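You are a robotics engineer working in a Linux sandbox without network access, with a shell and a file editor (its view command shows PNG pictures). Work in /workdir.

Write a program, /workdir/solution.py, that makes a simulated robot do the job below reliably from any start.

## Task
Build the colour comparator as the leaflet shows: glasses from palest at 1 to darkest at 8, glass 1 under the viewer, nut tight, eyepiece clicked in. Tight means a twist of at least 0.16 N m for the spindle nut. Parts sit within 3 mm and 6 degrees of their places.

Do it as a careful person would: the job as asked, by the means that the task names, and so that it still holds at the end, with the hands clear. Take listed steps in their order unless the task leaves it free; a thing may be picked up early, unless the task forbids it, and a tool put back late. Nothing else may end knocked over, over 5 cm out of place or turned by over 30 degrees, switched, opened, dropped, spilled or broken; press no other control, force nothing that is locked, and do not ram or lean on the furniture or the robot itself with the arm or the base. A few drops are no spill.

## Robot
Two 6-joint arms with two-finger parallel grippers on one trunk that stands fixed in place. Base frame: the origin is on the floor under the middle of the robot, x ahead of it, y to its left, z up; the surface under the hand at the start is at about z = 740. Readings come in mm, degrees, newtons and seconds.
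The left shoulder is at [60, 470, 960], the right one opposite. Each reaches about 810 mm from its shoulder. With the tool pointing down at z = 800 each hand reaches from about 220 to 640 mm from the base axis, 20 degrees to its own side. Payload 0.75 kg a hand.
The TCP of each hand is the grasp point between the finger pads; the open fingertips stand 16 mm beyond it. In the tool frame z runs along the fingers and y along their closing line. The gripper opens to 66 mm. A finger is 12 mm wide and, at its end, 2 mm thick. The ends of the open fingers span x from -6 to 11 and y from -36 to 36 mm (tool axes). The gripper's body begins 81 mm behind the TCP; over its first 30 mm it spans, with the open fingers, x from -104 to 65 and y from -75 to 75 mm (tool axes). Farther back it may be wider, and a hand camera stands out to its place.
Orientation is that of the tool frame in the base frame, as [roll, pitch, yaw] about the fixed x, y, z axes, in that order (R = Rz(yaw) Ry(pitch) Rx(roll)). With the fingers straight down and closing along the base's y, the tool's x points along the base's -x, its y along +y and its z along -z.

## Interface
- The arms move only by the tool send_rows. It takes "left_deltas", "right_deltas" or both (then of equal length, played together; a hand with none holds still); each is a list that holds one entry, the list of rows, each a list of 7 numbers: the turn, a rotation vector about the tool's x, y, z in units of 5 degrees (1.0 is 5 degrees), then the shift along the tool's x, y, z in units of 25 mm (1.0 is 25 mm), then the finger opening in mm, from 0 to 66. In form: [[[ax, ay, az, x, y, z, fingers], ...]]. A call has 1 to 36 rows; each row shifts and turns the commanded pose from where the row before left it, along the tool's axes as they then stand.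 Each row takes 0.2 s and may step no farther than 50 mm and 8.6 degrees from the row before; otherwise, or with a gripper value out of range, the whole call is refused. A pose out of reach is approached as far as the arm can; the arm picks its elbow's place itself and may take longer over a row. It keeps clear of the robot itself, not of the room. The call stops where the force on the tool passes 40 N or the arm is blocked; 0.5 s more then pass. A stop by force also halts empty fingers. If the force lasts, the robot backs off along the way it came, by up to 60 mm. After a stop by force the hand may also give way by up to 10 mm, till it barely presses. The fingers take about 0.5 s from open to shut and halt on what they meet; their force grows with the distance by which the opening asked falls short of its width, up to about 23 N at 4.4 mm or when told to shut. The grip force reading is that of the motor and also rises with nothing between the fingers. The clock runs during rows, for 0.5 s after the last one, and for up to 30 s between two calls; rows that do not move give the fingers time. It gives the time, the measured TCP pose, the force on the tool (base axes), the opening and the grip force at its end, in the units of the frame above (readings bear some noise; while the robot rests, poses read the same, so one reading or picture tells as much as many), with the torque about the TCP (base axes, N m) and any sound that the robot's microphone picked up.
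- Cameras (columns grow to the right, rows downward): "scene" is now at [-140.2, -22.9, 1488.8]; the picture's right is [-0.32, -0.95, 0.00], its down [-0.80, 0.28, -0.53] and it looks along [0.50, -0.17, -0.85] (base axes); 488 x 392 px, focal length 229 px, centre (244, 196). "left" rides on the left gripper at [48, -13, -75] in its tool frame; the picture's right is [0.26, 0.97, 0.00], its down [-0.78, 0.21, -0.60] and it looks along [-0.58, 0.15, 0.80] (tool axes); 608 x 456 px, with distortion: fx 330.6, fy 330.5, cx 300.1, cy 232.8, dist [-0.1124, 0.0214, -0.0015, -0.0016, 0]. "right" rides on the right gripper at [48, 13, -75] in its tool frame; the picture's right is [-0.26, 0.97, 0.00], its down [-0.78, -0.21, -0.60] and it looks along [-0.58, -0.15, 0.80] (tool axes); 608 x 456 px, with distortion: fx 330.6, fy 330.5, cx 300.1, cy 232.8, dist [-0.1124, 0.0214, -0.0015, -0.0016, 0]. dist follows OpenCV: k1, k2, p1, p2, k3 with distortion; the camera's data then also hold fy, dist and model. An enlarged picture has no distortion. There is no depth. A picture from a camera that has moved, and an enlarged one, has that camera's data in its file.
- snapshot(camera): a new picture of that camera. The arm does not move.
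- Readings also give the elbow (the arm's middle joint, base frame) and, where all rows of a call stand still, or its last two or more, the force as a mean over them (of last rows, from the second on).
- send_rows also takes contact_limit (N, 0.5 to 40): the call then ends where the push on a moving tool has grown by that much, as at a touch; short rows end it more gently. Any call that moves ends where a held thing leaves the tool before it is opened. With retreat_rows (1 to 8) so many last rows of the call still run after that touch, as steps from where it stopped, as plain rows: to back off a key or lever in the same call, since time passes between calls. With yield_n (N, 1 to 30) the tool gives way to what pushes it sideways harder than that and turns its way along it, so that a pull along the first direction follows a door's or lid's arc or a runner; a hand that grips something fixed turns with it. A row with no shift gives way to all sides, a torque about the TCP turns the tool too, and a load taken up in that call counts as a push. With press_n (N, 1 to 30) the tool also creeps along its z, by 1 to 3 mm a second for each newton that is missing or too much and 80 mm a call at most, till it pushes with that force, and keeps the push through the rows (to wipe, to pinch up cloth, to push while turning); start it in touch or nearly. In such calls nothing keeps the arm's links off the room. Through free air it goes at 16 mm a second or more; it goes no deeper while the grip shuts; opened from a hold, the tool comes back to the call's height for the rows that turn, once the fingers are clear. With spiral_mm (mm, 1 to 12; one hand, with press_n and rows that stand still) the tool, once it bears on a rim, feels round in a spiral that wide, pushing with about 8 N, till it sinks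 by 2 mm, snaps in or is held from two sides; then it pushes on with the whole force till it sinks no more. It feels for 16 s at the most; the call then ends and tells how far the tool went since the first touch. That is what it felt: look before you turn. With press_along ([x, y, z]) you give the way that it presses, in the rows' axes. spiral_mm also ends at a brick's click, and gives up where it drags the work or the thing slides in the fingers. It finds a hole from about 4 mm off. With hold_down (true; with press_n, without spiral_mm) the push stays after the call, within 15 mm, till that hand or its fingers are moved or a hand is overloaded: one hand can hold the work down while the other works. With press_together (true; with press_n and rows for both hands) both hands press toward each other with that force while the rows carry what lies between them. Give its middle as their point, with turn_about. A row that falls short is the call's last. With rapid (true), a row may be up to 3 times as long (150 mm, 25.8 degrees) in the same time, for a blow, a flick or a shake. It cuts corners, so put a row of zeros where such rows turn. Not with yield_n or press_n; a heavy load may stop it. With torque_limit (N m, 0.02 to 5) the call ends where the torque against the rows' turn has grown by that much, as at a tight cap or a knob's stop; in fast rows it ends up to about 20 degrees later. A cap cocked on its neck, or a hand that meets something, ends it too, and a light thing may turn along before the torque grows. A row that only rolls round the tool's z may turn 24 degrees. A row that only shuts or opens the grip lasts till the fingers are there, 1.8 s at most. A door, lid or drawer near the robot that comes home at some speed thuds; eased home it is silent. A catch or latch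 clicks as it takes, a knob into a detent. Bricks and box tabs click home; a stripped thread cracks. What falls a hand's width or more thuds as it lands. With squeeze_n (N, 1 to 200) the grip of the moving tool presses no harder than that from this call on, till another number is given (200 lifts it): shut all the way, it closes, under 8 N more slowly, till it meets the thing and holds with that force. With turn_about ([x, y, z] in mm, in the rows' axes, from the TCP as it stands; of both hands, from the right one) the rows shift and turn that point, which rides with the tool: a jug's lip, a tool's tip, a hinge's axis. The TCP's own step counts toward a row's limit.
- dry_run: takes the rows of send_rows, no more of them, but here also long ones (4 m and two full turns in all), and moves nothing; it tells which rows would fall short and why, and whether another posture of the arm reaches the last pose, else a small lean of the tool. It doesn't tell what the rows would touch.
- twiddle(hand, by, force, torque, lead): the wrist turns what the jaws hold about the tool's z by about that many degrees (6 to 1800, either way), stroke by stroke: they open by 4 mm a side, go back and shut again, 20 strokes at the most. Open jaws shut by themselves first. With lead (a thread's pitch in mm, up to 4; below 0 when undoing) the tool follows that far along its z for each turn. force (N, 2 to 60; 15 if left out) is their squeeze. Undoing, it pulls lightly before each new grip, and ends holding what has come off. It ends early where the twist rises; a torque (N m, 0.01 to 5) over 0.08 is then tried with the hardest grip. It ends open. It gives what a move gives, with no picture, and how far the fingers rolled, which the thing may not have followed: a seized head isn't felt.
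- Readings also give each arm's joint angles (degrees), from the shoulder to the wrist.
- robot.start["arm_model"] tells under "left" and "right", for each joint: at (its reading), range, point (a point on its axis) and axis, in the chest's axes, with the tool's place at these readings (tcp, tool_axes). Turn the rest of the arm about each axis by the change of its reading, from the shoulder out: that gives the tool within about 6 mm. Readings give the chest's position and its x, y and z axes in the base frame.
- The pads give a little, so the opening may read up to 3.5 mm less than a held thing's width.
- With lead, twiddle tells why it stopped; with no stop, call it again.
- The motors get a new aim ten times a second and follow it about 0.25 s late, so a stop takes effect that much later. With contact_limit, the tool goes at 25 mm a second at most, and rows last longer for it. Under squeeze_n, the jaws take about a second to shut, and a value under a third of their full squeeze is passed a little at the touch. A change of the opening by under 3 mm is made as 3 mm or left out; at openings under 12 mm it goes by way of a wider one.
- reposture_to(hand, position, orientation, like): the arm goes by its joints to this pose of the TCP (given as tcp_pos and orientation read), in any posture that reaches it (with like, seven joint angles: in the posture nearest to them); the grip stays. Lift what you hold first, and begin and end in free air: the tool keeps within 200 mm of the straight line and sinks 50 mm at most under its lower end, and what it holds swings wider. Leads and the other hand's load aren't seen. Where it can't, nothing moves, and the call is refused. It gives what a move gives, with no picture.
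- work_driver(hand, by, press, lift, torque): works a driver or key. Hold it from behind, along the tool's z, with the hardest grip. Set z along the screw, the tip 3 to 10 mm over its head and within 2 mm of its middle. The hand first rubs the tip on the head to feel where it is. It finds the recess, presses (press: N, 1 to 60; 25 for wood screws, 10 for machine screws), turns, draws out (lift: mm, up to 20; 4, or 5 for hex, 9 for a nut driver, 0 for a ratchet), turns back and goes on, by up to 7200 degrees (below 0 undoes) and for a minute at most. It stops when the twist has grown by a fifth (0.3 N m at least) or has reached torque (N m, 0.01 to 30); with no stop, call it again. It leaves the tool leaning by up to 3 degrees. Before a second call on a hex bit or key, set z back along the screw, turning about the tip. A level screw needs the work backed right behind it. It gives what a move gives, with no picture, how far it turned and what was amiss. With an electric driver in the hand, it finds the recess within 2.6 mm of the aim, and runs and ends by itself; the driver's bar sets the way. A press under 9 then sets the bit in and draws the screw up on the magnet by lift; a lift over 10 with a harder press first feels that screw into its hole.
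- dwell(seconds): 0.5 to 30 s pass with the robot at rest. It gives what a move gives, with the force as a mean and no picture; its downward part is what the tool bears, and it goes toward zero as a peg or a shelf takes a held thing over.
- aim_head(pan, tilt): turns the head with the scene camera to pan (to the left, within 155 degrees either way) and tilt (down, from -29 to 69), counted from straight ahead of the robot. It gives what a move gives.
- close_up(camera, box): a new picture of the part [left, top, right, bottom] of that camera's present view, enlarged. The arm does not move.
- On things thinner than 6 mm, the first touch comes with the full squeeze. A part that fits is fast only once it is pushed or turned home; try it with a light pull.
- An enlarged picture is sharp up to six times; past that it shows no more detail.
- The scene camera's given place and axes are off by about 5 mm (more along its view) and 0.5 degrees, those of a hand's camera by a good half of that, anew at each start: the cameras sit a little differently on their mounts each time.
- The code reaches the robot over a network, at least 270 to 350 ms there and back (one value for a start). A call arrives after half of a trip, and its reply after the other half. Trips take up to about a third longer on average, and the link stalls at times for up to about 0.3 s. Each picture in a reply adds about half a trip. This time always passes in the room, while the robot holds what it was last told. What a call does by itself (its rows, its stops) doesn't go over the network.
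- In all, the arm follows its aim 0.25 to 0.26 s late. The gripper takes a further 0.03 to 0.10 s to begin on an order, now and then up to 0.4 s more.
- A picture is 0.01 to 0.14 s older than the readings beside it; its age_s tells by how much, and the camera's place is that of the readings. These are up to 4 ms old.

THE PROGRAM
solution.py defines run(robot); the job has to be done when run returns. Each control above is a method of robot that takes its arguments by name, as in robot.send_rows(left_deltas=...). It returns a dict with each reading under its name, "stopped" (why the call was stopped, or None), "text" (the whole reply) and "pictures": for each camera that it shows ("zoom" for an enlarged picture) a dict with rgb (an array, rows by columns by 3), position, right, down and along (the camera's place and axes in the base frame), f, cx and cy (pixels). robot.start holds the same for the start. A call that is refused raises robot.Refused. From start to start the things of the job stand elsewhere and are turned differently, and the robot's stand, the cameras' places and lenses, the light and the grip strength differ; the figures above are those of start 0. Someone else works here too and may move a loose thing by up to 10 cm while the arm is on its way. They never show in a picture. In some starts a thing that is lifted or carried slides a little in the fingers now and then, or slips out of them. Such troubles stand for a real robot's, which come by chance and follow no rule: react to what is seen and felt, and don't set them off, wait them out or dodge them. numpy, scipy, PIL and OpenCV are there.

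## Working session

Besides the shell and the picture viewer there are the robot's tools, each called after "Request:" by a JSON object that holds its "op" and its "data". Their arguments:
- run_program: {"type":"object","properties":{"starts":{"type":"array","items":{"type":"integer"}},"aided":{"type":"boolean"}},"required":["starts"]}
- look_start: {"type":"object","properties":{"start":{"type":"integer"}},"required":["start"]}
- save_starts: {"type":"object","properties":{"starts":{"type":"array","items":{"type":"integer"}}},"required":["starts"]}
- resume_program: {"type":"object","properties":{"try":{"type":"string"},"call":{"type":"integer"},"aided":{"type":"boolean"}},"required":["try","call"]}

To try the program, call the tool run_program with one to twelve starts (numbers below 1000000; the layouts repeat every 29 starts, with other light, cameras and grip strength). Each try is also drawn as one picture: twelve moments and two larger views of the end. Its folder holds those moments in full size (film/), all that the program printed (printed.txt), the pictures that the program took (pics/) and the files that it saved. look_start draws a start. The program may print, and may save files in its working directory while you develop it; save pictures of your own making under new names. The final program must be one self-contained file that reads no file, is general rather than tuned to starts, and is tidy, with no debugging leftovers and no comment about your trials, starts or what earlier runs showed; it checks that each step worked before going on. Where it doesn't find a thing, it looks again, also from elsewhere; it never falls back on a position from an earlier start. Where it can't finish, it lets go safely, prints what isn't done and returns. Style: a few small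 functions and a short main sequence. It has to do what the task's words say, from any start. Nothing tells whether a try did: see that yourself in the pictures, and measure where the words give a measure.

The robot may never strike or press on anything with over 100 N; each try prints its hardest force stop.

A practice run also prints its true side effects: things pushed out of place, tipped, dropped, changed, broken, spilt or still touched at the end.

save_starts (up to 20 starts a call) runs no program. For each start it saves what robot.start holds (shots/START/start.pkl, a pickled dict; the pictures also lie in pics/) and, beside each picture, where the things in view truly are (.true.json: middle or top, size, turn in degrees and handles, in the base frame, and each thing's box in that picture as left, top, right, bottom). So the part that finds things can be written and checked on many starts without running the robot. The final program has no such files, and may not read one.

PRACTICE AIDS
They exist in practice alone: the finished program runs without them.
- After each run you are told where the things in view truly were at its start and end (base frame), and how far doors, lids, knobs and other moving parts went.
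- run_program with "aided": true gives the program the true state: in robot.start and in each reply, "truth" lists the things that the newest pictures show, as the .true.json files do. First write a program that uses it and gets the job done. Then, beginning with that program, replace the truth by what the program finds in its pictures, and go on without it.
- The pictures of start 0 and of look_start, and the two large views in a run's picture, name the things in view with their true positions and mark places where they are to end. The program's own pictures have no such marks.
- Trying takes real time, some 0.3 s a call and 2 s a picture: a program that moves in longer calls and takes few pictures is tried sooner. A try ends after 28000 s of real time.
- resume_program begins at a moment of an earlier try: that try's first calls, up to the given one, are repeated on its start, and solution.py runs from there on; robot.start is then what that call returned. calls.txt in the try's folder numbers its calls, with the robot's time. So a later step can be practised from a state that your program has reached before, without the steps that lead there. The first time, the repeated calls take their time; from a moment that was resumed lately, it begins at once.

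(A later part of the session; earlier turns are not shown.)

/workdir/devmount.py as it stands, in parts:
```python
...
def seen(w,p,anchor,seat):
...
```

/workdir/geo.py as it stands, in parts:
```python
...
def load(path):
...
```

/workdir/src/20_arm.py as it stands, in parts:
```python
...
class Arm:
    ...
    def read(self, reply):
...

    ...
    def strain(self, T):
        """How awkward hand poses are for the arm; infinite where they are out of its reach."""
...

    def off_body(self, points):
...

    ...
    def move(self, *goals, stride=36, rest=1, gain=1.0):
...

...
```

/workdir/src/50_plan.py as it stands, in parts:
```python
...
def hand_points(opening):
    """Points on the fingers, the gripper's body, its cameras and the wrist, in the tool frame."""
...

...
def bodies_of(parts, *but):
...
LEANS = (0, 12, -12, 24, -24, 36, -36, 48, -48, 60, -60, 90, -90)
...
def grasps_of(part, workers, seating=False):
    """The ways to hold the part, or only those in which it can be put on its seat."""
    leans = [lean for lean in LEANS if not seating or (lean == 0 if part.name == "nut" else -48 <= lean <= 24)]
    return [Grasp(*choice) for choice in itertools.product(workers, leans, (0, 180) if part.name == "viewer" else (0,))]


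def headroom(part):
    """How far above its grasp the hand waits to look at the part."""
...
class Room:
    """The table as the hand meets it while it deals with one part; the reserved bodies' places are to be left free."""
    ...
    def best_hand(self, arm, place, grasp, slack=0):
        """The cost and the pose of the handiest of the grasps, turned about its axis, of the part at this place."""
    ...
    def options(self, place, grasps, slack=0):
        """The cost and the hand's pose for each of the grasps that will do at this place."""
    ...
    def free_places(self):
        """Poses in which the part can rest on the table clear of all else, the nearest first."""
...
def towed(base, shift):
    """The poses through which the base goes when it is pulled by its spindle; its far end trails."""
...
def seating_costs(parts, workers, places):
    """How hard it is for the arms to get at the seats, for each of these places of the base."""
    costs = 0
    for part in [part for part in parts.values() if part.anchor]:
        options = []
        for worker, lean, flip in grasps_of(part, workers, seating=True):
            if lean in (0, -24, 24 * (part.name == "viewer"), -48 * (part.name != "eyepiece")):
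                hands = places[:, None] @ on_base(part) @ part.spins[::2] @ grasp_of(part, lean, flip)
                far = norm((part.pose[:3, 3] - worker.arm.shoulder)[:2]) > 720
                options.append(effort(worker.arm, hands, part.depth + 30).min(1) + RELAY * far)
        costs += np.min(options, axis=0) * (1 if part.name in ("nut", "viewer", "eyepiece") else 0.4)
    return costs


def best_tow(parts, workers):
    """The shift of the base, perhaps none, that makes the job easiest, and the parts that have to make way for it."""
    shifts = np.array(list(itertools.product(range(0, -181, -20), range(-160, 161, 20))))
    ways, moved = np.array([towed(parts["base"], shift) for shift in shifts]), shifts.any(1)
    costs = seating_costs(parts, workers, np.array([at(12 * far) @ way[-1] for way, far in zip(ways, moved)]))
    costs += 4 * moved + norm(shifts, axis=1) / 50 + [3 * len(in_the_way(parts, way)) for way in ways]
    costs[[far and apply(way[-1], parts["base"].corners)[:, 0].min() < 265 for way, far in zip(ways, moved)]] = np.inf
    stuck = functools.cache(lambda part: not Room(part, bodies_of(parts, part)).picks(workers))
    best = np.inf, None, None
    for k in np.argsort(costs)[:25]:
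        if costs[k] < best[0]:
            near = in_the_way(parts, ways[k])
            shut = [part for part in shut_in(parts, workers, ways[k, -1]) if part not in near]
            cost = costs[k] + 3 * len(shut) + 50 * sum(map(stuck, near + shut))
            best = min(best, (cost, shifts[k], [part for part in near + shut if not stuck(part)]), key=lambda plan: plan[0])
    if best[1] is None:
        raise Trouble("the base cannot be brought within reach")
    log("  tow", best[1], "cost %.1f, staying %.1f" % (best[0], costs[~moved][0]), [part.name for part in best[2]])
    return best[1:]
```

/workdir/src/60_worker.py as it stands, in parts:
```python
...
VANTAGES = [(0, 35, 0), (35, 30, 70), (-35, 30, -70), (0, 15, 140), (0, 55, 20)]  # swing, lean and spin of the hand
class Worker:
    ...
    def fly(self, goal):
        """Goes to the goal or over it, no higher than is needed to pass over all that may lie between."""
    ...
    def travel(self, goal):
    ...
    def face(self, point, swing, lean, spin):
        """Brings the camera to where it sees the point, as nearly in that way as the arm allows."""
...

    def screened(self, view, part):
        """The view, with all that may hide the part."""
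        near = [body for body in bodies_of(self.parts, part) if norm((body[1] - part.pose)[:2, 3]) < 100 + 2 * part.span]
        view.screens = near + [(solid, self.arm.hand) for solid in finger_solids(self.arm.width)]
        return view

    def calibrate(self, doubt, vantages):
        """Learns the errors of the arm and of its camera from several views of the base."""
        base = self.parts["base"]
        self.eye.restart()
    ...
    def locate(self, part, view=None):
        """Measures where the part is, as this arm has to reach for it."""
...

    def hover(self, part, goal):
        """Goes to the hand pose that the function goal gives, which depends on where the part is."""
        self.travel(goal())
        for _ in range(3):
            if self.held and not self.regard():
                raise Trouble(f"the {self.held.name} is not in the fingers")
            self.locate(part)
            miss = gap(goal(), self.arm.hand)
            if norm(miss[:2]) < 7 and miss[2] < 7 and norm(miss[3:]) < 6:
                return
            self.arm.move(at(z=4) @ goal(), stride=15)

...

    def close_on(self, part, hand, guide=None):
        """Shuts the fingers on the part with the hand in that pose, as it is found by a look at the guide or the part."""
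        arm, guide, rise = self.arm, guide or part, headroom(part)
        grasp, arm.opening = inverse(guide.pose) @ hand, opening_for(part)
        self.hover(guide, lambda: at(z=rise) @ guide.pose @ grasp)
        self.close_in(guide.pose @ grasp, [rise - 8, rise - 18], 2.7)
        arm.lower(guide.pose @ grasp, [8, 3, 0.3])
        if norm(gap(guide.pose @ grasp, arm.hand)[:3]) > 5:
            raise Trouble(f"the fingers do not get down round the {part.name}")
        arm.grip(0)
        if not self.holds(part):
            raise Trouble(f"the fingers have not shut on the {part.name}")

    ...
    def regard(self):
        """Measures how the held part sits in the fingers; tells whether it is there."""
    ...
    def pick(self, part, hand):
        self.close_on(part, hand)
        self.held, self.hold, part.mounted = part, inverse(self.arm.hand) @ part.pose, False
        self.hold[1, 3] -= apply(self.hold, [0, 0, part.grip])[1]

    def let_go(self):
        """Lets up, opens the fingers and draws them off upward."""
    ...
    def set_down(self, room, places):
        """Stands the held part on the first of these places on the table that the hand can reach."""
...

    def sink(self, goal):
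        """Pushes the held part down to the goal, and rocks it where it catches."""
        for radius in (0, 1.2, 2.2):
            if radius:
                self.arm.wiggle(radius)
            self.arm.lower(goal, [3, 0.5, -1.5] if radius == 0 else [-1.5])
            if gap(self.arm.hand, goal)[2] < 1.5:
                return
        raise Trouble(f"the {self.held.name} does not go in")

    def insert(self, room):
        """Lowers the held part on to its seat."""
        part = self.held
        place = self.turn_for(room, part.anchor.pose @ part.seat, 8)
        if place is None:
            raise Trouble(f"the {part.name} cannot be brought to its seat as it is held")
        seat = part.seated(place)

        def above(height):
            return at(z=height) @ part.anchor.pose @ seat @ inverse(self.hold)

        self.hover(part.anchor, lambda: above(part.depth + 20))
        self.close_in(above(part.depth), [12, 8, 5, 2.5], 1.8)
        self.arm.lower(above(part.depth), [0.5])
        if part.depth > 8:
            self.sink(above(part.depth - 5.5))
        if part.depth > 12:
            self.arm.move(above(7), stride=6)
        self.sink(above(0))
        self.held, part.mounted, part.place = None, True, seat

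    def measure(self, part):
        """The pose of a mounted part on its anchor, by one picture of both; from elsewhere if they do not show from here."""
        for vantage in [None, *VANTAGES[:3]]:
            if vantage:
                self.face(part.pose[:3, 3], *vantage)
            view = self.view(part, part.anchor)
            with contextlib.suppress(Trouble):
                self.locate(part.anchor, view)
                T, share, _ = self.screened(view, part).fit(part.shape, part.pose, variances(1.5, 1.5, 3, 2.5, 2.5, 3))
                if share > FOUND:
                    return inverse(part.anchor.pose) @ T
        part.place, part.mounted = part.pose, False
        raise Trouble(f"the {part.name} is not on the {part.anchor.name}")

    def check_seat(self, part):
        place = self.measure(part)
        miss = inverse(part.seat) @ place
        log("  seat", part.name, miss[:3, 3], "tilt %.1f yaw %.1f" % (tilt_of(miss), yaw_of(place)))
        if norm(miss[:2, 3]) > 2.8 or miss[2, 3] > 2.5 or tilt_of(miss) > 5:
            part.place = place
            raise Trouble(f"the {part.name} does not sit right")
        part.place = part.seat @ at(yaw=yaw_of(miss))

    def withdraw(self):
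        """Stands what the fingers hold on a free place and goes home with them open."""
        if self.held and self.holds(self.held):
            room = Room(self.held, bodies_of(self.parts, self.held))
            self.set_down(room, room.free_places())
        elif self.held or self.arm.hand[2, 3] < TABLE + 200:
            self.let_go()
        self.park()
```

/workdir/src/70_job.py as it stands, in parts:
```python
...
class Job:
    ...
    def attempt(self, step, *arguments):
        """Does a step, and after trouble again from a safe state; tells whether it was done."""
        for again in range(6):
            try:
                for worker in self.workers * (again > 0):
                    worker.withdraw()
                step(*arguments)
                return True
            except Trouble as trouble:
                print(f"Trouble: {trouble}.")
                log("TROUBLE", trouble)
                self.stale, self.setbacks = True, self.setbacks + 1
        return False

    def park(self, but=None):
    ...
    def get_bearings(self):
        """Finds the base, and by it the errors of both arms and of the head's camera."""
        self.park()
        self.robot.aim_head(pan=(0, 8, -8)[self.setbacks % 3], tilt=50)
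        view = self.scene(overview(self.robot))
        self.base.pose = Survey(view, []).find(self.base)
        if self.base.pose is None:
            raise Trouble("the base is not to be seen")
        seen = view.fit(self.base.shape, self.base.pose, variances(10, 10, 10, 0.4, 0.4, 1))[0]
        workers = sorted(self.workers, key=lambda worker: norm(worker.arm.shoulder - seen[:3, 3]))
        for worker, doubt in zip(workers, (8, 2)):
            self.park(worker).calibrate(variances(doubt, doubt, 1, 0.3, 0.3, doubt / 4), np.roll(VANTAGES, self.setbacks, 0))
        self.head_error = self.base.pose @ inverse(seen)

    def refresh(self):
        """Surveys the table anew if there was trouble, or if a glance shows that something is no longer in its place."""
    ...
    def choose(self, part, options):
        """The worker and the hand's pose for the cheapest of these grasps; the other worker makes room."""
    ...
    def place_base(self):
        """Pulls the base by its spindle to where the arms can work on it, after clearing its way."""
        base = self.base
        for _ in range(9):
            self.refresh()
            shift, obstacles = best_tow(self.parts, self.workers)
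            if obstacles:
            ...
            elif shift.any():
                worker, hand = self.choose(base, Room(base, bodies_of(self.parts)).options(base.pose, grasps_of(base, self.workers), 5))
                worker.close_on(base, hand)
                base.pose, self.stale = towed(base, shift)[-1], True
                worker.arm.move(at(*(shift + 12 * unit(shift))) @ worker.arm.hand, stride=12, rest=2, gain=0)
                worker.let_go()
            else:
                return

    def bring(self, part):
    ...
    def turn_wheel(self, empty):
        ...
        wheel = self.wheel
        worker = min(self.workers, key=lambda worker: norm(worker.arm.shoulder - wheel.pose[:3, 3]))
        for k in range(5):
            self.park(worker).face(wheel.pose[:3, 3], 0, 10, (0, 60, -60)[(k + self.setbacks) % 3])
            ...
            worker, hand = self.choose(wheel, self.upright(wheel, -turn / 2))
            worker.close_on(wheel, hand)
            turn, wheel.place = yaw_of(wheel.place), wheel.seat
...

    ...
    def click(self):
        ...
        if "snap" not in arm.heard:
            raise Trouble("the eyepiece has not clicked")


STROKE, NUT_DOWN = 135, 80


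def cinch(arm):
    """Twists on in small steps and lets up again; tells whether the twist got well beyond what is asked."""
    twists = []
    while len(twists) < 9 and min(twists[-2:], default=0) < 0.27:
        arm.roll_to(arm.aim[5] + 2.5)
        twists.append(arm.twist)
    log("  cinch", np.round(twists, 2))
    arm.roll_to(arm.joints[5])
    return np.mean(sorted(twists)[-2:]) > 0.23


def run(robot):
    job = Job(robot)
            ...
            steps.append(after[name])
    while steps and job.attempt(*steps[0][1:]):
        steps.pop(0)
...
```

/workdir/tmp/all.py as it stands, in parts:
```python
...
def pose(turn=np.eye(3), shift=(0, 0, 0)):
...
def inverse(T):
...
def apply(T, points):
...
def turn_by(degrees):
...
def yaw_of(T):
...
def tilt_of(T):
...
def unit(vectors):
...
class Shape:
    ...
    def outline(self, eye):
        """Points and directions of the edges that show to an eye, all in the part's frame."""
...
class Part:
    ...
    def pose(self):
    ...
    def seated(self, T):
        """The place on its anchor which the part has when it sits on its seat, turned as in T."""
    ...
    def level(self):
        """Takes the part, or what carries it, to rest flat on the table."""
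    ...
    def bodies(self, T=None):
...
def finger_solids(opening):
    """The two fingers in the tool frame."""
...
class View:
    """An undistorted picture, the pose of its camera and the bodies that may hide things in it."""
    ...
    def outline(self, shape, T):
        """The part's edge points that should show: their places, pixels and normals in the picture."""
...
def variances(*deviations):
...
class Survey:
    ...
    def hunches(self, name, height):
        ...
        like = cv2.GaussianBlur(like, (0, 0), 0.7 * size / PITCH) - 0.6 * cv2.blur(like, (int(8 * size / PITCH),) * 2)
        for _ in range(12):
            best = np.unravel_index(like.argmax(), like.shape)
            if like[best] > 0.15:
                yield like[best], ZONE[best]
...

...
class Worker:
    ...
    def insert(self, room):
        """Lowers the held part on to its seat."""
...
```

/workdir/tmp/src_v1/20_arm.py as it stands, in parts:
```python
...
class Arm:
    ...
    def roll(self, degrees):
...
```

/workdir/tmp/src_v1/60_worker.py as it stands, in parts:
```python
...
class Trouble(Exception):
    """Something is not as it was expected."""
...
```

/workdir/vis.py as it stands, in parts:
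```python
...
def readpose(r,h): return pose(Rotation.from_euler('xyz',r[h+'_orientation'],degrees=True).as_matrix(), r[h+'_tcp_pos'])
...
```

View /workdir/tmp/m.png

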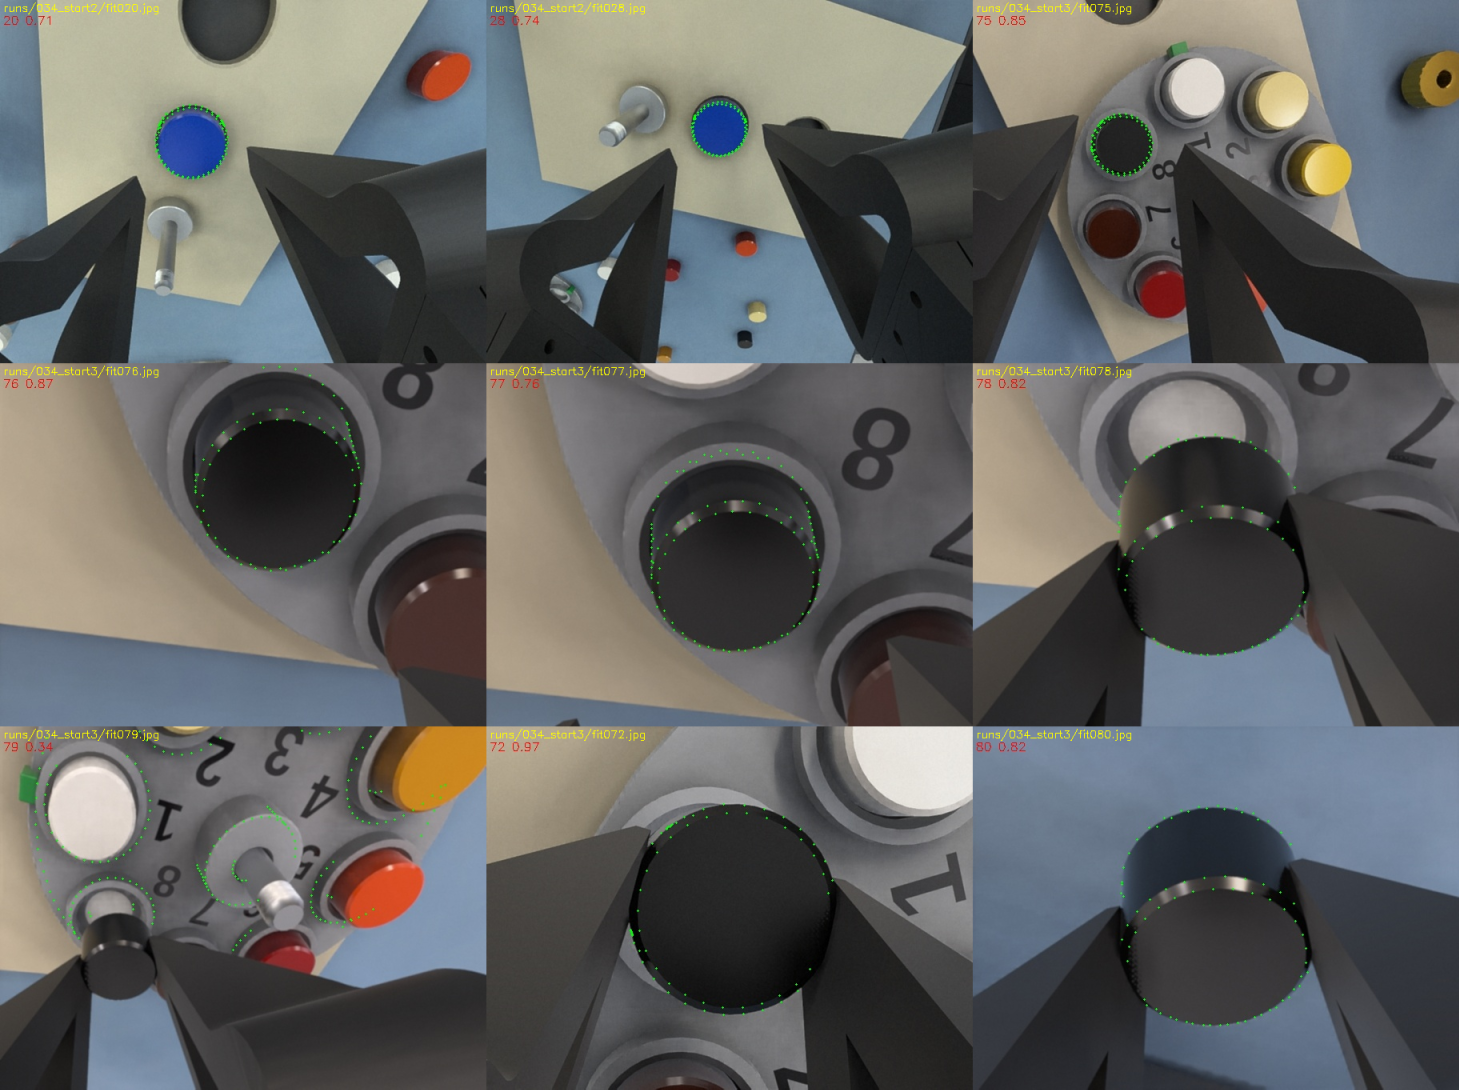

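```bash
cd /workdir && for s in 1 2 3; do awk '/STEP place_base/{f=1} /STEP mount_filter/{f=0} f' runs/034_start$s/out.txt | cut -c1-190 | grep -v "^       \|^   find" | head -40; echo -----; done; cat > tmp/a.py <<'E'
import sys; sys.path.insert(0,'/workdir')
from vis import *
for s in (2,3):
    C=pickle.load(open(f'runs/034_start{s}/calls.pkl','rb'))
    for k,c in enumerate(C[:140]):
        if c['reply'].get('stopped'):
            for d in C[k-2:k+2]:
                r=d['reply']; side='right' if 'right_deltas' in d['args'] else 'left'
                T=readpose(r,side)
                print(s,d['n'],side,len(d['args'].get(side+'_deltas',[[]])[0]),T[:3,3],'y',T[:3,1],'z',T[:3,2],r[side+'_width'],r[side+'_contact_force'],r['stopped'])
E
python - < tmp/a.py
```

```text
STEP place_base clock 85.6 call 39 real 117 cpu 8
  tow [-60   0] cost 10.7, staying inf []
  fit014 base     share 0.89 n 219 inn [-0.  -0.8  0.1  0.  -0.3  0.1] sd [4.5 4.5 3.  0.5 0.4 3. ] 0.5s
     lower 38 [ 0.36  0.64  0.62  0.92 -0.45  0.2 ] [15.  16.9 -3.5]
     lower 28 [ 0.3   0.73  0.03  0.76 -0.18  0.2 ] [-6.  -8.7  2.9]
     lower 8 [-0.46 -0.09 -1.3   0.1   0.44  0.08] [-10.7 -14.2   2.6]
     lower 3 [-0.55  0.2   0.5   0.1   0.44  0.07] [ -8.2 -10.    2.9]
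     lower 0.3 [ 0.36  1.58  2.62  0.39  0.16 -0.04] [ 0.6 -0.4  4.1]
  tow [0 0] cost 5.2, staying 5.2 []
   truth base [405.0, 1.0, 792.0] yaw 71.0 tilt 0 [740.0, 844.0]
CHECKPOINT place_base call 74
-----
STEP place_base clock 87.7 call 39 real 118 cpu 8
  tow [-160  -20] cost 11.1, staying inf []
  fit014 base     share 0.82 n 200 inn [2.  0.4 1.4 0.2 0.1 0.2] sd [5.5 5.7 3.6 0.5 0.5 3.1] 0.3s
     lower 38 [-0.36 -0.12  0.26 -0.33 -0.54  0.04] [-2.4 -2.4  3.7]
     lower 28 [ 0.35  1.12  1.41  0.07 -0.56 -0.06] [2.1 1.4 3.8]
     lower 8 [-0.51 -0.19  0.96 -0.29 -0.35 -0.22] [3.1 1.4 5. ]
     lower 3 [-0.51 -0.6  -1.02 -0.49 -0.27 -0.17] [-7.6 -6.6  3.8]
     lower 0.3 [ 0.5   0.48  0.49 -0.21 -0.55 -0.28] [-3.1 -1.5  3. ]
   [59] send_rows STOPPED: stopped in row 9 (right hand): the held thing left the tool; the commanded pose is now the measured one
TROUBLE stopped in row 9 (right hand): the held thing left the tool; the commanded pose is now the measured one
  tow [-120    0] cost 10.8, staying inf []
  fit015 base     share 0.87 n 245 inn [-0.9 -0.3 -0.8  0.3  0.2  0.4] sd [4.7 4.7 1.3 0.4 0.4 3. ] 0.3s
     lower 38 [-2.35 -1.83 -6.84 -0.55 -0.23 -0.16] [8.6 4.8 0.7]
     lower 28 [ 1.11  0.76  6.37 -0.04 -0.94 -0.35] [-17.  -10.9   2. ]
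     lower 8 [-0.35  0.55  1.94 -0.6   0.24 -0.38] [-15.5 -10.8   3.2]
     lower 3 [ 2.07  1.51  3.95 -0.51 -0.61 -0.05] [0.5 0.9 4.6]
     lower 0.3 [ 0.04 -0.08  1.75 -0.95 -0.1   0.06] [2.8 1.8 4.5]
  tow [0 0] cost 4.3, staying 4.3 []
   truth base [402.0, -74.0, 792.0] yaw 158.0 tilt 0 [740.0, 844.0]
CHECKPOINT place_base call 99
-----
STEP place_base clock 90.3 call 39 real 124 cpu 8
  tow [-140    0] cost 9.3, staying inf []
  fit014 base     share 0.79 n 215 inn [ 1.3 -0.6  1.6 -0.1 -0.2 -0.1] sd [4.5 4.5 3.1 0.4 0.4 3. ] 0.4s
     lower 38 [ 0.85  1.27 -2.11 -0.34 -0.31  0.13] [ 18.2 -18.2  -3.6]
     lower 28 [-1.26  0.48 -1.3  -0.36  0.28 -0.03] [-13.3  13.8   2.7]
     lower 8 [-1.01  0.29  0.25  0.06  0.38 -0.48] [-13.8  14.2   2.5]
     lower 3 [ 0.22  0.57 -0.38  0.07  0.27  0.09] [-14.4  16.1   2.6]
     lower 0.3 [ 0.77 -0.28  1.94 -0.08 -0.02 -0.15] [-7.4  8.9  3.6]
   [59] send_rows STOPPED: stopped in row 12 (left hand): the held thing left the tool; the commanded pose is now the measured one
TROUBLE stopped in row 12 (left hand): the held thing left the tool; the commanded pose is now the measured one
  tow [-60   0] cost 8.8, staying inf []
  fit015 base     share 0.84 n 207 inn [ 0.6 -0.5 -0.2  0.2 -0.   0.2] sd [4.3 4.3 1.3 0.4 0.4 3. ] 0.3s
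     lower 38 [ 0.64  0.9  -1.69 -0.6  -0.64  0.05] [ 16.1 -19.1  -2. ]
     lower 28 [ 0.85 -1.04  3.59 -0.96 -0.75 -0.34] [-2.7  3.2  4.1]
     lower 8 [-0.88 -0.23  2.28 -0.27  0.11 -0.3 ] [-2.6  3.4  3.6]
     lower 3 [-1.08  0.5  -0.73  0.02  0.27  0.05] [-6.   8.   3.9]
     lower 0.3 [-0.41  1.65 -1.78  0.38  0.08 -0.06] [-10.2  13.3   3.7]
  tow [0 0] cost 3.7, staying 3.7 []
   truth base [419.0, -16.0, 792.0] yaw -69.0 tilt 0 [740.0, 844.0]
CHECKPOINT place_base call 98
-----
2 57 right 1 [577.4 -56.9 796.5] y [-0.71  0.71 -0.01] z [ 0.29  0.28 -0.91] 35.0 [-3.1, -1.5, 3.0] None
2 58 right 1 [577.3 -56.9 795.6] y [-0.71  0.71 -0.01] z [ 0.29  0.28 -0.91] 23.7 [-18.9, -13.6, 4.1] None
2 59 right 18 [495.3 -68.2 793.8] y [-0.7   0.72 -0.02] z [ 0.3   0.27 -0.92] 0.0 [-6.6, -4.3, -0.2] stopped in row 9 (right hand): the held thing left the tool; the commanded pose is now the measured one
2 60 right 2 [495.6 -67.8 793.9] y [-0.7   0.72 -0.02] z [ 0.3   0.27 -0.92] 0.0 [6.7, 7.1, 0.5] None
3 57 left 1 [515.9   3.9 796. ] y [0.73 0.68 0.05] z [ 0.3  -0.26 -0.92] 35.1 [-7.4, 8.9, 3.6] None
3 58 left 1 [515.7   3.1 795.5] y [0.73 0.68 0.04] z [ 0.3  -0.26 -0.92] 23.4 [-16.1, 19.1, 4.1] None
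3 59 left 16 [389.9   0.8 795.4] y [0.74 0.67 0.05] z [ 0.31 -0.27 -0.91] 0.0 [2.5, -3.6, 0.6] stopped in row 12 (left hand): the held thing left the tool; the commanded pose is now the measured one
3 60 left 2 [389.6   1.4 795.1] y [0.74 0.67 0.05] z [ 0.31 -0.27 -0.91] 0.0 [-3.0, 4.1, -2.8] None
```

```bash
cd /workdir && awk '/STEP mount_filter/{f=1} /STEP mount_white/{f=0} f' runs/034_start3/out.txt | cut -c1-190 | grep -v "^       \|^   find" | head -70; grep -n "TROUBLE" runs/034_start3/out.txt
```

```text
STEP mount_filter clock 172.2 call 98 real 251 cpu 28
  glance []
  route filter left (12, 0) cost 0.2 + 0.2 None
  fit016 filter   share 0.91 n 116 inn [-1.3 -0.7  0.1  0.3  0.2 -0. ] sd [4.5 4.5 2.  0.9 0.9 3.1] 0.0s
     lower 24.700000000000003 [ 0.23  0.64  0.43 -0.49 -0.35  0.19] [ 1.3 -1.5  4.8]
     lower 14.700000000000003 [-1.41  0.64 -0.96 -0.13  0.3  -0.19] [-7.7  7.6  3. ]
     lower 8 [ 0.06 -0.4   0.39 -0.34  0.01 -0.11] [-3.   3.1  3.7]
     lower 3 [ 0.17 -0.41 -0.36 -0.31 -0.02 -0.08] [-2.2  3.   4.8]
     lower 0.3 [ 0.35 -0.46 -0.24 -0.4  -0.06 -0.06] [-2.4  2.8  5.1]
  fit017 filter   share 0.90 n 101 inn [ 0.2 -0.1  0.4  0.1  0.1  0. ] sd [0.8 1.  1.  1.3 1.  1.5] 0.1s
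  fit018 base     share 0.77 n 222 inn [ 0.9 -0.9  0.6  0.2  0.   0.4] sd [4.3 4.4 2.3 0.5 0.4 3. ] 0.4s
     lower 12 [-0.43  0.11  0.1  -0.32  0.07 -0.21] [-5.3  6.7  3.3]
     lower 8 [ 0.1   0.04 -0.5  -0.18  0.05 -0.27] [-5.2  8.8  3.3]
     lower 5 [ 0.86 -1.01  1.71 -0.54 -0.09  0.23] [-0.1  0.4  3.9]
     lower 2.5 [-0.79  0.83 -1.97  0.04  0.44  0.01] [-8.4 14.5  1.8]
     lower 3 [ 0.26 -0.62  1.22 -0.17  0.04 -0.13] [-1.9  1.9  3.5]
     lower 0.5 [ 0.37 -0.18  0.61 -0.11 -0.04 -0.19] [ 1.9 -2.5  2.8]
     lower -1.5 [ 0.49 -0.26  2.12 -0.23 -0.01  0.2 ] [-10.4  15.9   5.1]
  fit019 base     share 0.79 n 277 inn [ 0.3 -0.1  0.1  0.2  0.1  0.1] sd [4.2 4.2 1.2 0.4 0.4 3. ] 0.4s
  fit020 filter   share 0.92 n 88 inn [-0.2 -0.  -0.2  0.8  0.8  0. ] sd [1.5 1.5 3.  2.5 2.5 3. ] 0.2s
  seat filter [-0.03 -0.19 -0.17] tilt 1.2 yaw 90.0
   truth filter [420.0, -19.0, 776.0] yaw -54.0 tilt 0 [770.0, 783.0]
CHECKPOINT mount_filter call 124
STEP mount_wheel clock 218.8 call 124 real 313 cpu 30
  glance []
  route wheel left (0, 0) cost 0.0 + 0.2 None
  fit021 wheel    share 0.97 n 467 inn [ 0.1  0.5 -1.8  0.2  0.3  0.3] sd [4.3 4.2 1.3 0.4 0.4 3. ] 0.2s
     lower 29.0 [-0.38 -0.27 -0.15 -0.06 -0.16 -0.39] [ 2.  -1.1  3.4]
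     lower 19.0 [ 1.17 -0.8   2.   -0.19 -0.74 -0.01] [-1.5  0.2  3.7]
     lower 8 [ 0.8  -0.01  1.04  0.01 -0.62 -0.05] [ 3.  -1.9  5. ]
     lower 3 [-0.94 -0.42 -0.78 -0.07 -0.14 -0.02] [-3.5  1.5  4.4]
     lower 0.3 [-2.07  0.85 -2.6   0.24  0.27 -0.03] [-13.6   7.3   3.7]
  fit022 wheel    share 0.96 n 363 inn [ 0.3 -0.7  0.2  0.2  0.1 -0. ] sd [0.8 1.  1.  1.3 1.  1.5] 0.8s
  fit023 base     share 0.00 n 3 inn [0. 0. 0. 0. 0. 0.] sd [4.3 4.3 1.5 0.4 0.4 3. ] 0.1s
TROUBLE the base is not where it was
  fit024 wheel    share 0.96 n 363 inn [-0.4  0.2 -0.2  0.1  0.2 -0.1] sd [1.1 0.7 1.  0.9 1.3 1.5] 0.6s
     lower 12 [-0.06  0.1   0.13  0.18  0.01 -0.02] [ 3.1 -1.2  3.3]
     lower 5 [ 0.71 -0.16  0.99 -0.04 -0.45 -0.05] [ 0.2 -0.7  3.7]
     lower 1.5 [ 0.96 -0.32  0.53 -0.11 -0.41 -0.03] [ 0.1 -0.3  2.9]
     lower 0 [ 0.2  -1.12  0.67 -0.28 -0.31  0.09] [ 1.4 -0.8  3.6]
  route wheel left (12, 0) cost 0.1 + 0.1 None
  fit025 wheel    share 0.97 n 456 inn [ 0.4 -0.  -0.9  0.1  0.2  0.2] sd [4.6 4.3 1.8 0.4 0.5 3. ] 0.2s
     lower 29.0 [ 0.   -1.16  0.5  -0.7   0.08 -0.01] [ 2.4 -0.5  4.7]
     lower 19.0 [-0.65  0.26 -0.77 -0.35  0.22 -0.12] [-6.2  2.7  4. ]
     lower 8 [ 0.15  0.13  0.38 -0.28  0.07 -0.04] [-1.7  2.3  3.9]
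     lower 3 [-0.65 -0.1  -0.65 -0.29  0.17 -0.42] [-4.7  3.2  5. ]
     lower 0.3 [ 1.17 -0.5   0.65 -0.39 -0.21  0.01] [-0.7  0.5  4.3]
  fit026 wheel    share 0.94 n 358 inn [ 0.3 -0.3 -0.1  0.   0.  -0. ] sd [0.8 1.  1.  1.3 1.  1.5] 0.9s
  fit027 base     share 1.00 n 12 inn [0.7 0.2 0.  0.  0.  0. ] sd [4.3 4.3 1.5 0.4 0.4 3. ] 0.2s
     lower 12 [ 0.54 -0.74  1.15 -0.17 -0.8  -0.16] [ 1.6 -2.5  3.6]
     lower 8 [ 0.6  -0.87 -0.03 -0.23 -0.87 -0.02] [-1.3  0.5  2.9]
     lower 5 [ 0.21 -0.58  1.78 -0.2  -0.73  0.07] [ 1.8 -2.5  3.4]
     lower 2.5 [ 0.13 -0.37 -0.11 -0.04 -0.62  0.08] [-1.7  2.8  3. ]
     lower 0.5 [ 0.22 -0.09 -0.42  0.21 -0.44  0.07] [-3.1  4.2  2.3]
     lower 3 [-0.77 -0.11 -0.7   0.4  -0.18  0.16] [-9.8 12.1  0.7]
     lower 0.5 [-0.58 -0.    0.38  0.54 -0.21  0.08] [-5.6  5.7  2.9]
     lower -1.5 [-0.06 -0.56  0.46  0.57 -0.43  0.03] [-3.1  4.3  3.4]
     lower 3 [ 0.24 -0.4  -0.03  0.22  0.02 -0.05] [-3.3  2.4  3.8]
     lower 0.5 [ 0.04 -0.68  1.16  0.28 -0.06 -0.13] [-1.2 -0.5  4.7]
     lower -1.5 [ 0.15 -0.79  2.97  0.22  0.03  0.05] [-2.   1.8  8.6]
  fit028 base     share 0.87 n 144 inn [-0.6 -0.2  1.3 -0.1 -0.1 -0.1] sd [4.3 4.3 1.4 0.4 0.4 3. ] 0.3s
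  fit029 wheel    share 0.96 n 427 inn [ 0.5 -0.2 -0.   0.   0.1  0.2] sd [1.5 1.5 3.  2.5 2.5 3. ] 0.8s
  seat wheel [ 0.41  0.4  -0.  ] tilt 0.1 yaw -134.8
   truth wheel [405.0, 21.0, 795.0] yaw 66.0 tilt 0 [785.0, 804.0]
CHECKPOINT mount_wheel call 191
STEP turn_wheel_True clock 318.3 call 191 real 467 cpu 41
  fit030 base     share 0.96 n 302 inn [ 0.1  1.  -0.6 -0.1 -0.2  0.1] sd [4.3 4.3 1.7 0.4 0.4 3. ] 0.4s
  fit031 wheel    share 0.97 n 554 inn [ 0.3 -0.3 -0.1 -0.   0.4 -0.1] sd [1.5 1.5 3.  2.5 2.5 3. ] 0.9s
  seat wheel [ 0.36  0.23 -0.06] tilt 0.4 yaw -134.9
  tab [ 0  0 26  0  0  0  0  0]
112:TROUBLE stopped in row 12 (left hand): the held thing left the tool; the commanded pose is now the measured one
315:TROUBLE the base is not where it was
630:TROUBLE the black does not sit right
680:TROUBLE the wheel is not where it was
```

```bash
cd /workdir && cat mock.py && grep -h "fit... base" -B1 runs/034_start1/out.txt | grep -A1 "cover\|nut" | head; grep -h " viewer  " runs/034_start1/out.txt | tail -8
```

```text
"""offline smoke test: ideal arms, fits that always agree; usage: mock.py start [chance of a random stop per call]"""
import sys; sys.path.insert(0,'/workdir')
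from dev2 import *
import vis,inspect
s=int(sys.argv[1]); chance=float(sys.argv[2]) if sys.argv[2:] else 0; rng=np.random.default_rng(s)
start=pickle.load(open(f'/workdir/shots/{s}/start.pkl','rb')); T0=make_parts(); truth_parts(s,T0)
mos,tru=pickle.load(open(f'/workdir/tmp/mos{min(s,11)}.pkl','rb'))[:2]
if s<12:
    for n,t in tru.items(): T0[n].pose=true_pose(t,T0[n])
class Mock:
    class Refused(Exception): pass
    def __init__(m):
        m.start=start; m.T={h:readpose(start,h) for h in('left','right')}; m.w=dict(left=66,right=66); m.clock=0; m.strokes=0; m.n=0
    def reply(m,**k):
        r=dict(stopped=None,text='',clock=m.clock); m.clock+=1; m.n+=1
        for h,T in m.T.items():
            r[h+'_tcp_pos']=T[:3,3].tolist(); r[h+'_orientation']=Rotation.from_matrix(T[:3,:3]).as_euler('xyz',degrees=True).tolist()
            r[h+'_width']=m.w[h]; r[h+'_contact_force']=[0,0,0]; r[h+'_moment']=[0,0,0.3*(m.strokes>8)]
        r.update(k); return r
    def send_rows(m,**k):
        h='left' if 'left_deltas' in k else 'right'; rows=k[h+'_deltas'][0]; json.dumps(k); assert 1<=len(rows)<=36
        for r in rows:
            assert norm(r[:3])*5<=8.6 and norm(r[3:6])*25<=50 and 0<=r[6]<=66,r
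            m.T[h]=m.T[h]@pose(turn_by(np.array(r[:3])*5),np.array(r[3:6])*25); m.clock+=.2
        frames={f.function:f.frame.f_locals for f in inspect.stack(0)}
        if r[6]>0: m.w[h]=r[6]
        elif 'close_on' in frames: m.w[h]=2*frames['close_on']['part'].radius-1
        elif 'tighten' in frames: m.w[h]=27
        m.strokes+='torque_limit' in k
        if rng.random()<chance: return m.reply(stopped='a random stop')
        return m.reply(**({'heard':'snap'} if 'click' in frames and 'bear' in frames else {}))
    def aim_head(m,**k): return m.reply()
    def snapshot(m,camera): return m.reply(pictures={camera:start['pictures'][camera]})
    def close_up(m,camera,box):
        json.dumps(box); p=dict(start['pictures'][camera])
        if camera!='scene':
            C=m.T[camera]@inverse(readpose(start,camera))@camera_pose(p); p.update(position=C[:3,3],right=C[:3,0],down=C[:3,1],along=C[:3,2])
        return m.reply(pictures={'zoom':p})
vis.SAG=vis.SAG*0; vis.FRICTION=vis.FRICTION*0; vis.STIFFNESS=vis.STIFFNESS*np.inf
View.fit=lambda v,shape,T,spread:(T,1.0,np.eye(6))
vis.overview=lambda robot: mos
Survey.find=lambda v,part: (part.level() or part.pose) if part.pose is not None else T0[part.name].pose
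cups=[3]; vis.tabbed_cup=lambda v,w: cups.pop() if cups else 0
lines=[]; vis.log=lambda *a: lines.append(' '.join(map(str,a)))
m=Mock(); vis.run(m); print(s,'calls',m.n,'clock %.0f'%m.clock,'cpu %.0f'%time.process_time()); open('/workdir/tmp/mock.txt','w').write('\n'.join(lines))
  fit082 cover    share 0.94 n 131 inn [ 0.7  0.3  0.1  0.1  0.2 -0. ] sd [0.8 1.  1.  1.3 1.  1.5] 0.6s
  fit083 base     share 1.00 n 19 inn [ 0.5 -0.5 -0.2 -0.   0.   0.1] sd [4.2 4.2 1.6 0.4 0.4 3. ] 0.3s
--
  fit087 nut      share 0.99 n 77 inn [ 0.4 -0.4 -0.4 -0.1  0.1 -0.4] sd [0.7 1.  1.  1.3 1.  1.5] 0.1s
  fit088 base     share 0.97 n 102 inn [ 0.6  0.5  1.   0.  -0.2 -0. ] sd [4.4 4.5 2.4 0.5 0.4 3. ] 0.4s
  fit108 viewer   share 0.70 n 175 inn [ 1.4  1.6 -0.3  0.2 -0.1  0.2] sd [0.6 1.2 1.  1.5 0.9 1.4] 0.5s
  fit109 viewer   share 0.69 n 175 inn [ 1.5  1.6 -0.3  0.2 -0.3  0.2] sd [1.5 4.3 4.  7.6 2.8 2.8] 0.5s
  fit112 viewer   share 0.80 n 143 inn [ 0.7  0.3 -1.2 -0.1 -0.   0.4] sd [1.5 1.5 3.  2.5 2.5 3. ] 0.5s
  fit116 viewer   share 0.99 n 67 inn [ 0.9  1.4  0.1 -0.4 -0.2 -0.5] sd [4.3 4.4 2.3 0.6 0.5 3. ] 0.2s
  fit122 viewer   share 0.90 n 117 inn [-0.  -0.8 -0.6 -0.1 -0.2  1.5] sd [4.3 4.3 1.9 0.5 0.6 3. ] 0.2s
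  fit123 viewer   share 0.96 n 118 inn [0.6 0.1 0.  0.3 0.8 1.5] sd [4.3 4.2 1.3 0.5 0.5 3. ] 0.2s
  fit125 viewer   share 0.96 n 115 inn [ 0.   0.  -0.6  0.3 -0.1  0.2] sd [4.2 4.2 1.3 0.4 0.4 3. ] 0.2s
  fit126 viewer   share 0.93 n 116 inn [ 0.2 -0.1 -0.1  0.1 -0.1  0.1] sd [4.2 4.2 1.2 0.4 0.4 3. ] 0.1s
```

```bash
cd /workdir && cat > tmp/a.py <<'E'
import re
def sub(path,old,new):
    s=open(path).read(); assert s.count(old)==1,(path,old,s.count(old)); open(path,'w').write(s.replace(old,new))
W='src/60_worker.py'; J='src/70_job.py'; P='src/50_plan.py'
sub(W,'''    def screened(self, view, part):
        """The view, with all that may hide the part."""
        near = [body for body in bodies_of(self.parts, part) if norm((body[1] - part.pose)[:2, 3]) < 100 + 2 * part.span]
        view.screens = near + [(solid, self.arm.hand) for solid in finger_solids(self.arm.width)]
        return view
''','''    def screened(self, view, part):
        """The view, with all that may hide the part."""
        hand = view.camera @ inverse(self.eye.mount)
        near = [body for body in bodies_of(self.parts, part, self.held) if norm((body[1] - part.pose)[:2, 3]) < 100 + 2 * part.span]
        view.screens = near + [(solid, hand) for solid in finger_solids(self.arm.width)]
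        if self.held and self.held is not part:
            view.screens += self.held.bodies(hand @ self.hold)
        return view
''')
sub(W,'''    def hover(self, part, goal):
        """Goes to the hand pose that the function goal gives, which depends on where the part is."""
        self.travel(goal())
        for _ in range(3):
            if self.held and not self.regard():
                raise Trouble(f"the {self.held.name} is not in the fingers")
            self.locate(part)
''','''    def peek(self, part, hand):
        """Locates the part from beside that pose of the hand, where what the hand holds hides the least of it."""
        def merit(beside):
            view = self.screened(View(self.eye.lens, beside @ self.eye.mount), part)
            reachable = self.arm.off_body(apply(beside, hand_points(66)))
            return min(len(view.outline(part.shape, part.pose)[0]), 140) * reachable - 30 * self.arm.strain(beside)

        self.fly(max((at(*turn_by([0, 0, yaw]) @ [far, 0, 25]) @ hand for far in (80, 130) for yaw in range(0, 360, 45)), key=merit))
        self.locate(part)

    def hover(self, part, goal):
        """Goes to the hand pose that the function goal gives, which depends on where the part is."""
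        hidden = self.held and self.held.span > 40
        if hidden:
            self.peek(part, goal())
        self.travel(goal())
        for _ in range(3):
            if self.held and not self.regard():
                raise Trouble(f"the {self.held.name} is not in the fingers")
            if not hidden:
                self.locate(part)
''')
sub(W,'''    def close_on(self, part, hand, guide=None):
        """Shuts the fingers on the part with the hand in that pose, as it is found by a look at the guide or the part."""
        arm, guide, rise = self.arm, guide or part, headroom(part)
''','''    def close_on(self, part, hand, guide):
        """Shuts the fingers on the part with the hand in that pose, as it is found by a look at the guide."""
        arm, rise = self.arm, headroom(part)
''')
sub(W,'''        self.close_on(part, hand)
        self.held, self.hold, part.mounted = part, inverse(self.arm.hand) @ part.pose, False
''','''        self.close_on(part, hand, part.anchor if part.mounted else part)
        self.held, self.hold, part.mounted = part, inverse(self.arm.hand) @ part.pose, False
''')
sub(W,'''    def sink(self, goal):
        """Pushes the held part down to the goal, and rocks it where it catches."""
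''','''    def sink(self, goal, doubt=0):
        """Pushes the held part down to the goal, whose height is in that much doubt, and rocks it where it catches."""
''')
sub(W,'''                return
        raise Trouble(f"the {self.held.name} does not go in")
''','''                return
        if gap(self.arm.hand, goal)[2] > doubt:
            raise Trouble(f"the {self.held.name} does not go in")
''')
sub(W,"        self.sink(above(0))\n","        self.sink(above(0), min(0.4 * part.depth, 3.5))\n")
s=open(W).read(); a=s.index('    def measure(self'); b=s.index('    def withdraw')
s=s[:a]+'''    def check_seat(self, part):
        """Makes sure by a picture of both that the part sits on its anchor; in doubt it looks again from elsewhere."""
        place = None
        for vantage in [None, *VANTAGES[:3]]:
            if vantage:
                self.face(part.pose[:3, 3], *vantage)
            view = self.view(part, part.anchor)
            with contextlib.suppress(Trouble):
                self.locate(part.anchor, view)
                T, share, _ = self.screened(view, part).fit(part.shape, part.pose, variances(1.5, 1.5, 3, 2.5, 2.5, 3))
                if share > FOUND:
                    place = inverse(part.anchor.pose) @ T
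                    miss = inverse(part.seat) @ place
                    log("  seat", part.name, miss[:3, 3], "tilt %.1f yaw %.1f" % (tilt_of(miss), yaw_of(place)))
                    if norm(miss[:2, 3]) < 3.6 and miss[2, 3] < 2.5 and tilt_of(miss) < 5:
                        part.place = part.seated(T)
                        return
        part.place, part.mounted = (part.pose, False) if place is None else (place, True)
        raise Trouble(f"the {part.name} does not sit right")

'''+s[b:]
open(W,'w').write(s)
sub(W,'''            self.set_down(room, room.free_places())
''','''            self.set_down(room, sorted(room.free_places(), key=lambda place: room.best_hand(self.arm, place, inverse(self.hold))[0]
                                       + norm((place - self.arm.hand)[:2, 3]) / 200))
''')
sub(P,'''    leans = [lean for lean in LEANS if not seating or (lean == 0 if part.name == "nut" else -48 <= lean <= 24)]
''','''    low, high = (-90, 90) if not seating else (0, 0) if part.name == "nut" else (-24 if part.height > 40 else -48, 24)
    leans = [lean for lean in LEANS if low <= lean <= high]
''')
sub(P,'''24 * (part.name == "viewer"), -48 * (part.name != "eyepiece")):''','''-48, 24 * (part.name == "viewer")):''')
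sub(J,'''                for worker in self.workers * (again > 0):
                    worker.withdraw()
''','''                for worker in self.workers * (again > 0):
                    worker.withdraw()
                if again in (2, 4) and self.glance:
                    self.refresh()
                    self.calibrate()
''')
sub(J,'''        workers = sorted(self.workers, key=lambda worker: norm(worker.arm.shoulder - seen[:3, 3]))
        for worker, doubt in zip(workers, (8, 2)):
            self.park(worker).calibrate(variances(doubt, doubt, 1, 0.3, 0.3, doubt / 4), np.roll(VANTAGES, self.setbacks, 0))
        self.head_error = self.base.pose @ inverse(seen)
''','''        self.calibrate()
        self.head_error = self.base.pose @ inverse(seen)

    def nearest(self, part):
        return sorted(self.workers, key=lambda worker: norm(worker.arm.shoulder - part.pose[:3, 3]))

    def calibrate(self):
        self.base.level()
        for worker, doubt in zip(self.nearest(self.base), (8, 2)):
            self.park(worker).calibrate(variances(doubt, doubt, 1, 0.3, 0.3, doubt / 4), np.roll(VANTAGES, self.setbacks, 0))
''')
sub(J,'''        for _ in range(9):
            self.refresh()
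''','''        for _ in range(12):
            self.refresh()
''')
sub(J,'''                worker, hand = self.choose(base, Room(base, bodies_of(self.parts)).options(base.pose, grasps_of(base, self.workers), 5))
                worker.close_on(base, hand)
                base.pose, self.stale = towed(base, shift)[-1], True
                worker.arm.move(at(*(shift + 12 * unit(shift))) @ worker.arm.hand, stride=12, rest=2, gain=0)
                worker.let_go()
            else:
                return
''','''                self.tow(shift / np.ceil(norm(shift) / 85))
            else:
                return

    def tow(self, shift):
        """Pulls the base a short way; in a long pull the spindle's collar would creep out of the fingers."""
        base = self.base
        worker, hand = self.choose(base, Room(base, bodies_of(self.parts)).options(base.pose, grasps_of(base, self.workers), 5))
        base.tries.clear()
        worker.close_on(base, at(*-1.5 * unit(shift)) @ hand, base)
        base.pose, self.stale = towed(base, shift)[-1], True
        worker.arm.move(at(*(shift + 12 * unit(shift))) @ worker.arm.hand, stride=12, rest=2, gain=0)
        worker.let_go()
''')
sub(J,'''        worker = min(self.workers, key=lambda worker: norm(worker.arm.shoulder - wheel.pose[:3, 3]))
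''','''        worker = self.nearest(wheel)[0]
''')
sub(J,"worker.close_on(wheel, hand)","worker.close_on(wheel, hand, wheel)")
sub(J,'''            raise Trouble("the eyepiece has not clicked")
''','''            raise Trouble("the eyepiece has not clicked")

    def square(self):
        """Sets the viewer straight by a pinch of its free end, for it can swing a little about its post."""
        viewer = self.parts["viewer"]
        worker = self.nearest(viewer)[0]
        for k in range(4):
            self.park(worker).face(viewer.pose[:3, 3], 0, 10, (0, 60, -60)[(k + self.setbacks) % 3])
            worker.check_seat(viewer)
            if abs(yaw_of(viewer.place)) < 2 + 0.3 * k:
                return
            viewer.place = viewer.seat
            room = Room(viewer, bodies_of(self.parts, viewer))
            worker, hand = self.choose(viewer, room.options(viewer.pose @ at(-30), grasps_of(viewer, self.workers), 5))
            worker.close_on(viewer, hand, self.base)
            worker.let_go()
        raise Trouble("the viewer does not come straight")
''')
sub(J,'''    while steps and''','''    steps.append(("viewer set straight", job.square))
    while steps and''')
E
python - < tmp/a.py && sed -n '/def place_base/,/def bring/p' src/70_job.py
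```

```text
    def place_base(self):
        """Pulls the base by its spindle to where the arms can work on it, after clearing its way."""
        base = self.base
        for _ in range(12):
            self.refresh()
            shift, obstacles = best_tow(self.parts, self.workers)
            if obstacles:
                lane = [(Solid(1.6 * base.shape.solids[0].corners), T) for T in towed(base, shift)]
                self.carry(Room(obstacles[0], bodies_of(self.parts, obstacles[0]), lane), {})
            elif shift.any():
                self.tow(shift / np.ceil(norm(shift) / 85))
            else:
                return

    def tow(self, shift):
        """Pulls the base a short way; in a long pull the spindle's collar would creep out of the fingers."""
        base = self.base
        worker, hand = self.choose(base, Room(base, bodies_of(self.parts)).options(base.pose, grasps_of(base, self.workers), 5))
        base.tries.clear()
        worker.close_on(base, at(*-1.5 * unit(shift)) @ hand, base)
        base.pose, self.stale = towed(base, shift)[-1], True
        worker.arm.move(at(*(shift + 12 * unit(shift))) @ worker.arm.hand, stride=12, rest=2, gain=0)
        worker.let_go()

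    def bring(self, part):
```

```bash
cd /workdir && cat > tmp/a.py <<'E'
def sub(path,old,new):
    s=open(path).read(); assert s.count(old)==1,(path,old,s.count(old)); open(path,'w').write(s.replace(old,new))
W='src/60_worker.py'; J='src/70_job.py'; P='src/50_plan.py'
sub(J,"        base.tries.clear()\n","")
sub(J,'''rest=2, gain=0)
        worker.let_go()
''','''rest=2, gain=0)
        worker.let_go()
        base.tries.clear()
''')
sub(J,"norm(shift) / 85","norm(shift) / 65")
sub(J,'''        for _ in range(12):
            self.refresh()
            shift, obstacles = best_tow(self.parts, self.workers)
''','''        for k in range(12):
            self.refresh()
            shift, obstacles = best_tow(self.parts, self.workers, 2 if k else 4)
''')
sub(P,'''def best_tow(parts, workers):
    """The shift of the base, perhaps none, that makes the job easiest, and the parts that have to make way for it."""
''','''def best_tow(parts, workers, toll):
    """The shift of the base that makes the job easiest, if that is worth the toll, and the parts that have to make way for it."""
''')
sub(P,"costs += 4 * moved","costs += toll * moved")
E
python - < tmp/a.py
for s in 0 1 2 3 4 5 6 7 8 9 10 11; do echo $s; done | timeout 550 xargs -P2 -I{} sh -c 'timeout 200 python mock.py {} 2>&1 | tail -4 | cut -c1-200'
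```

```text
The colour comparator is built.
1 calls 640 clock 1192 cpu 16
The colour comparator is built.
0 calls 643 clock 1188 cpu 17
The colour comparator is built.
2 calls 670 clock 1257 cpu 22
The colour comparator is built.
3 calls 664 clock 1204 cpu 22
The colour comparator is built.
4 calls 642 clock 1227 cpu 16
The colour comparator is built.
5 calls 703 clock 1289 cpu 28
The colour comparator is built.
6 calls 684 clock 1288 cpu 23
The colour comparator is built.
7 calls 660 clock 1271 cpu 21
The colour comparator is built.
8 calls 749 clock 1375 cpu 28
The colour comparator is built.
9 calls 757 clock 1413 cpu 30
The colour comparator is built.
11 calls 664 clock 1251 cpu 32
Trouble: neither hand can bring the black.
Trouble: neither hand can bring the black.
Not done: black glass, glass 1 under the viewer, cover, nut, nut tight, cell, shield, viewer, eyepiece, eyepiece clicked in, viewer set straight
10 calls 456 clock 877 cpu 54
```

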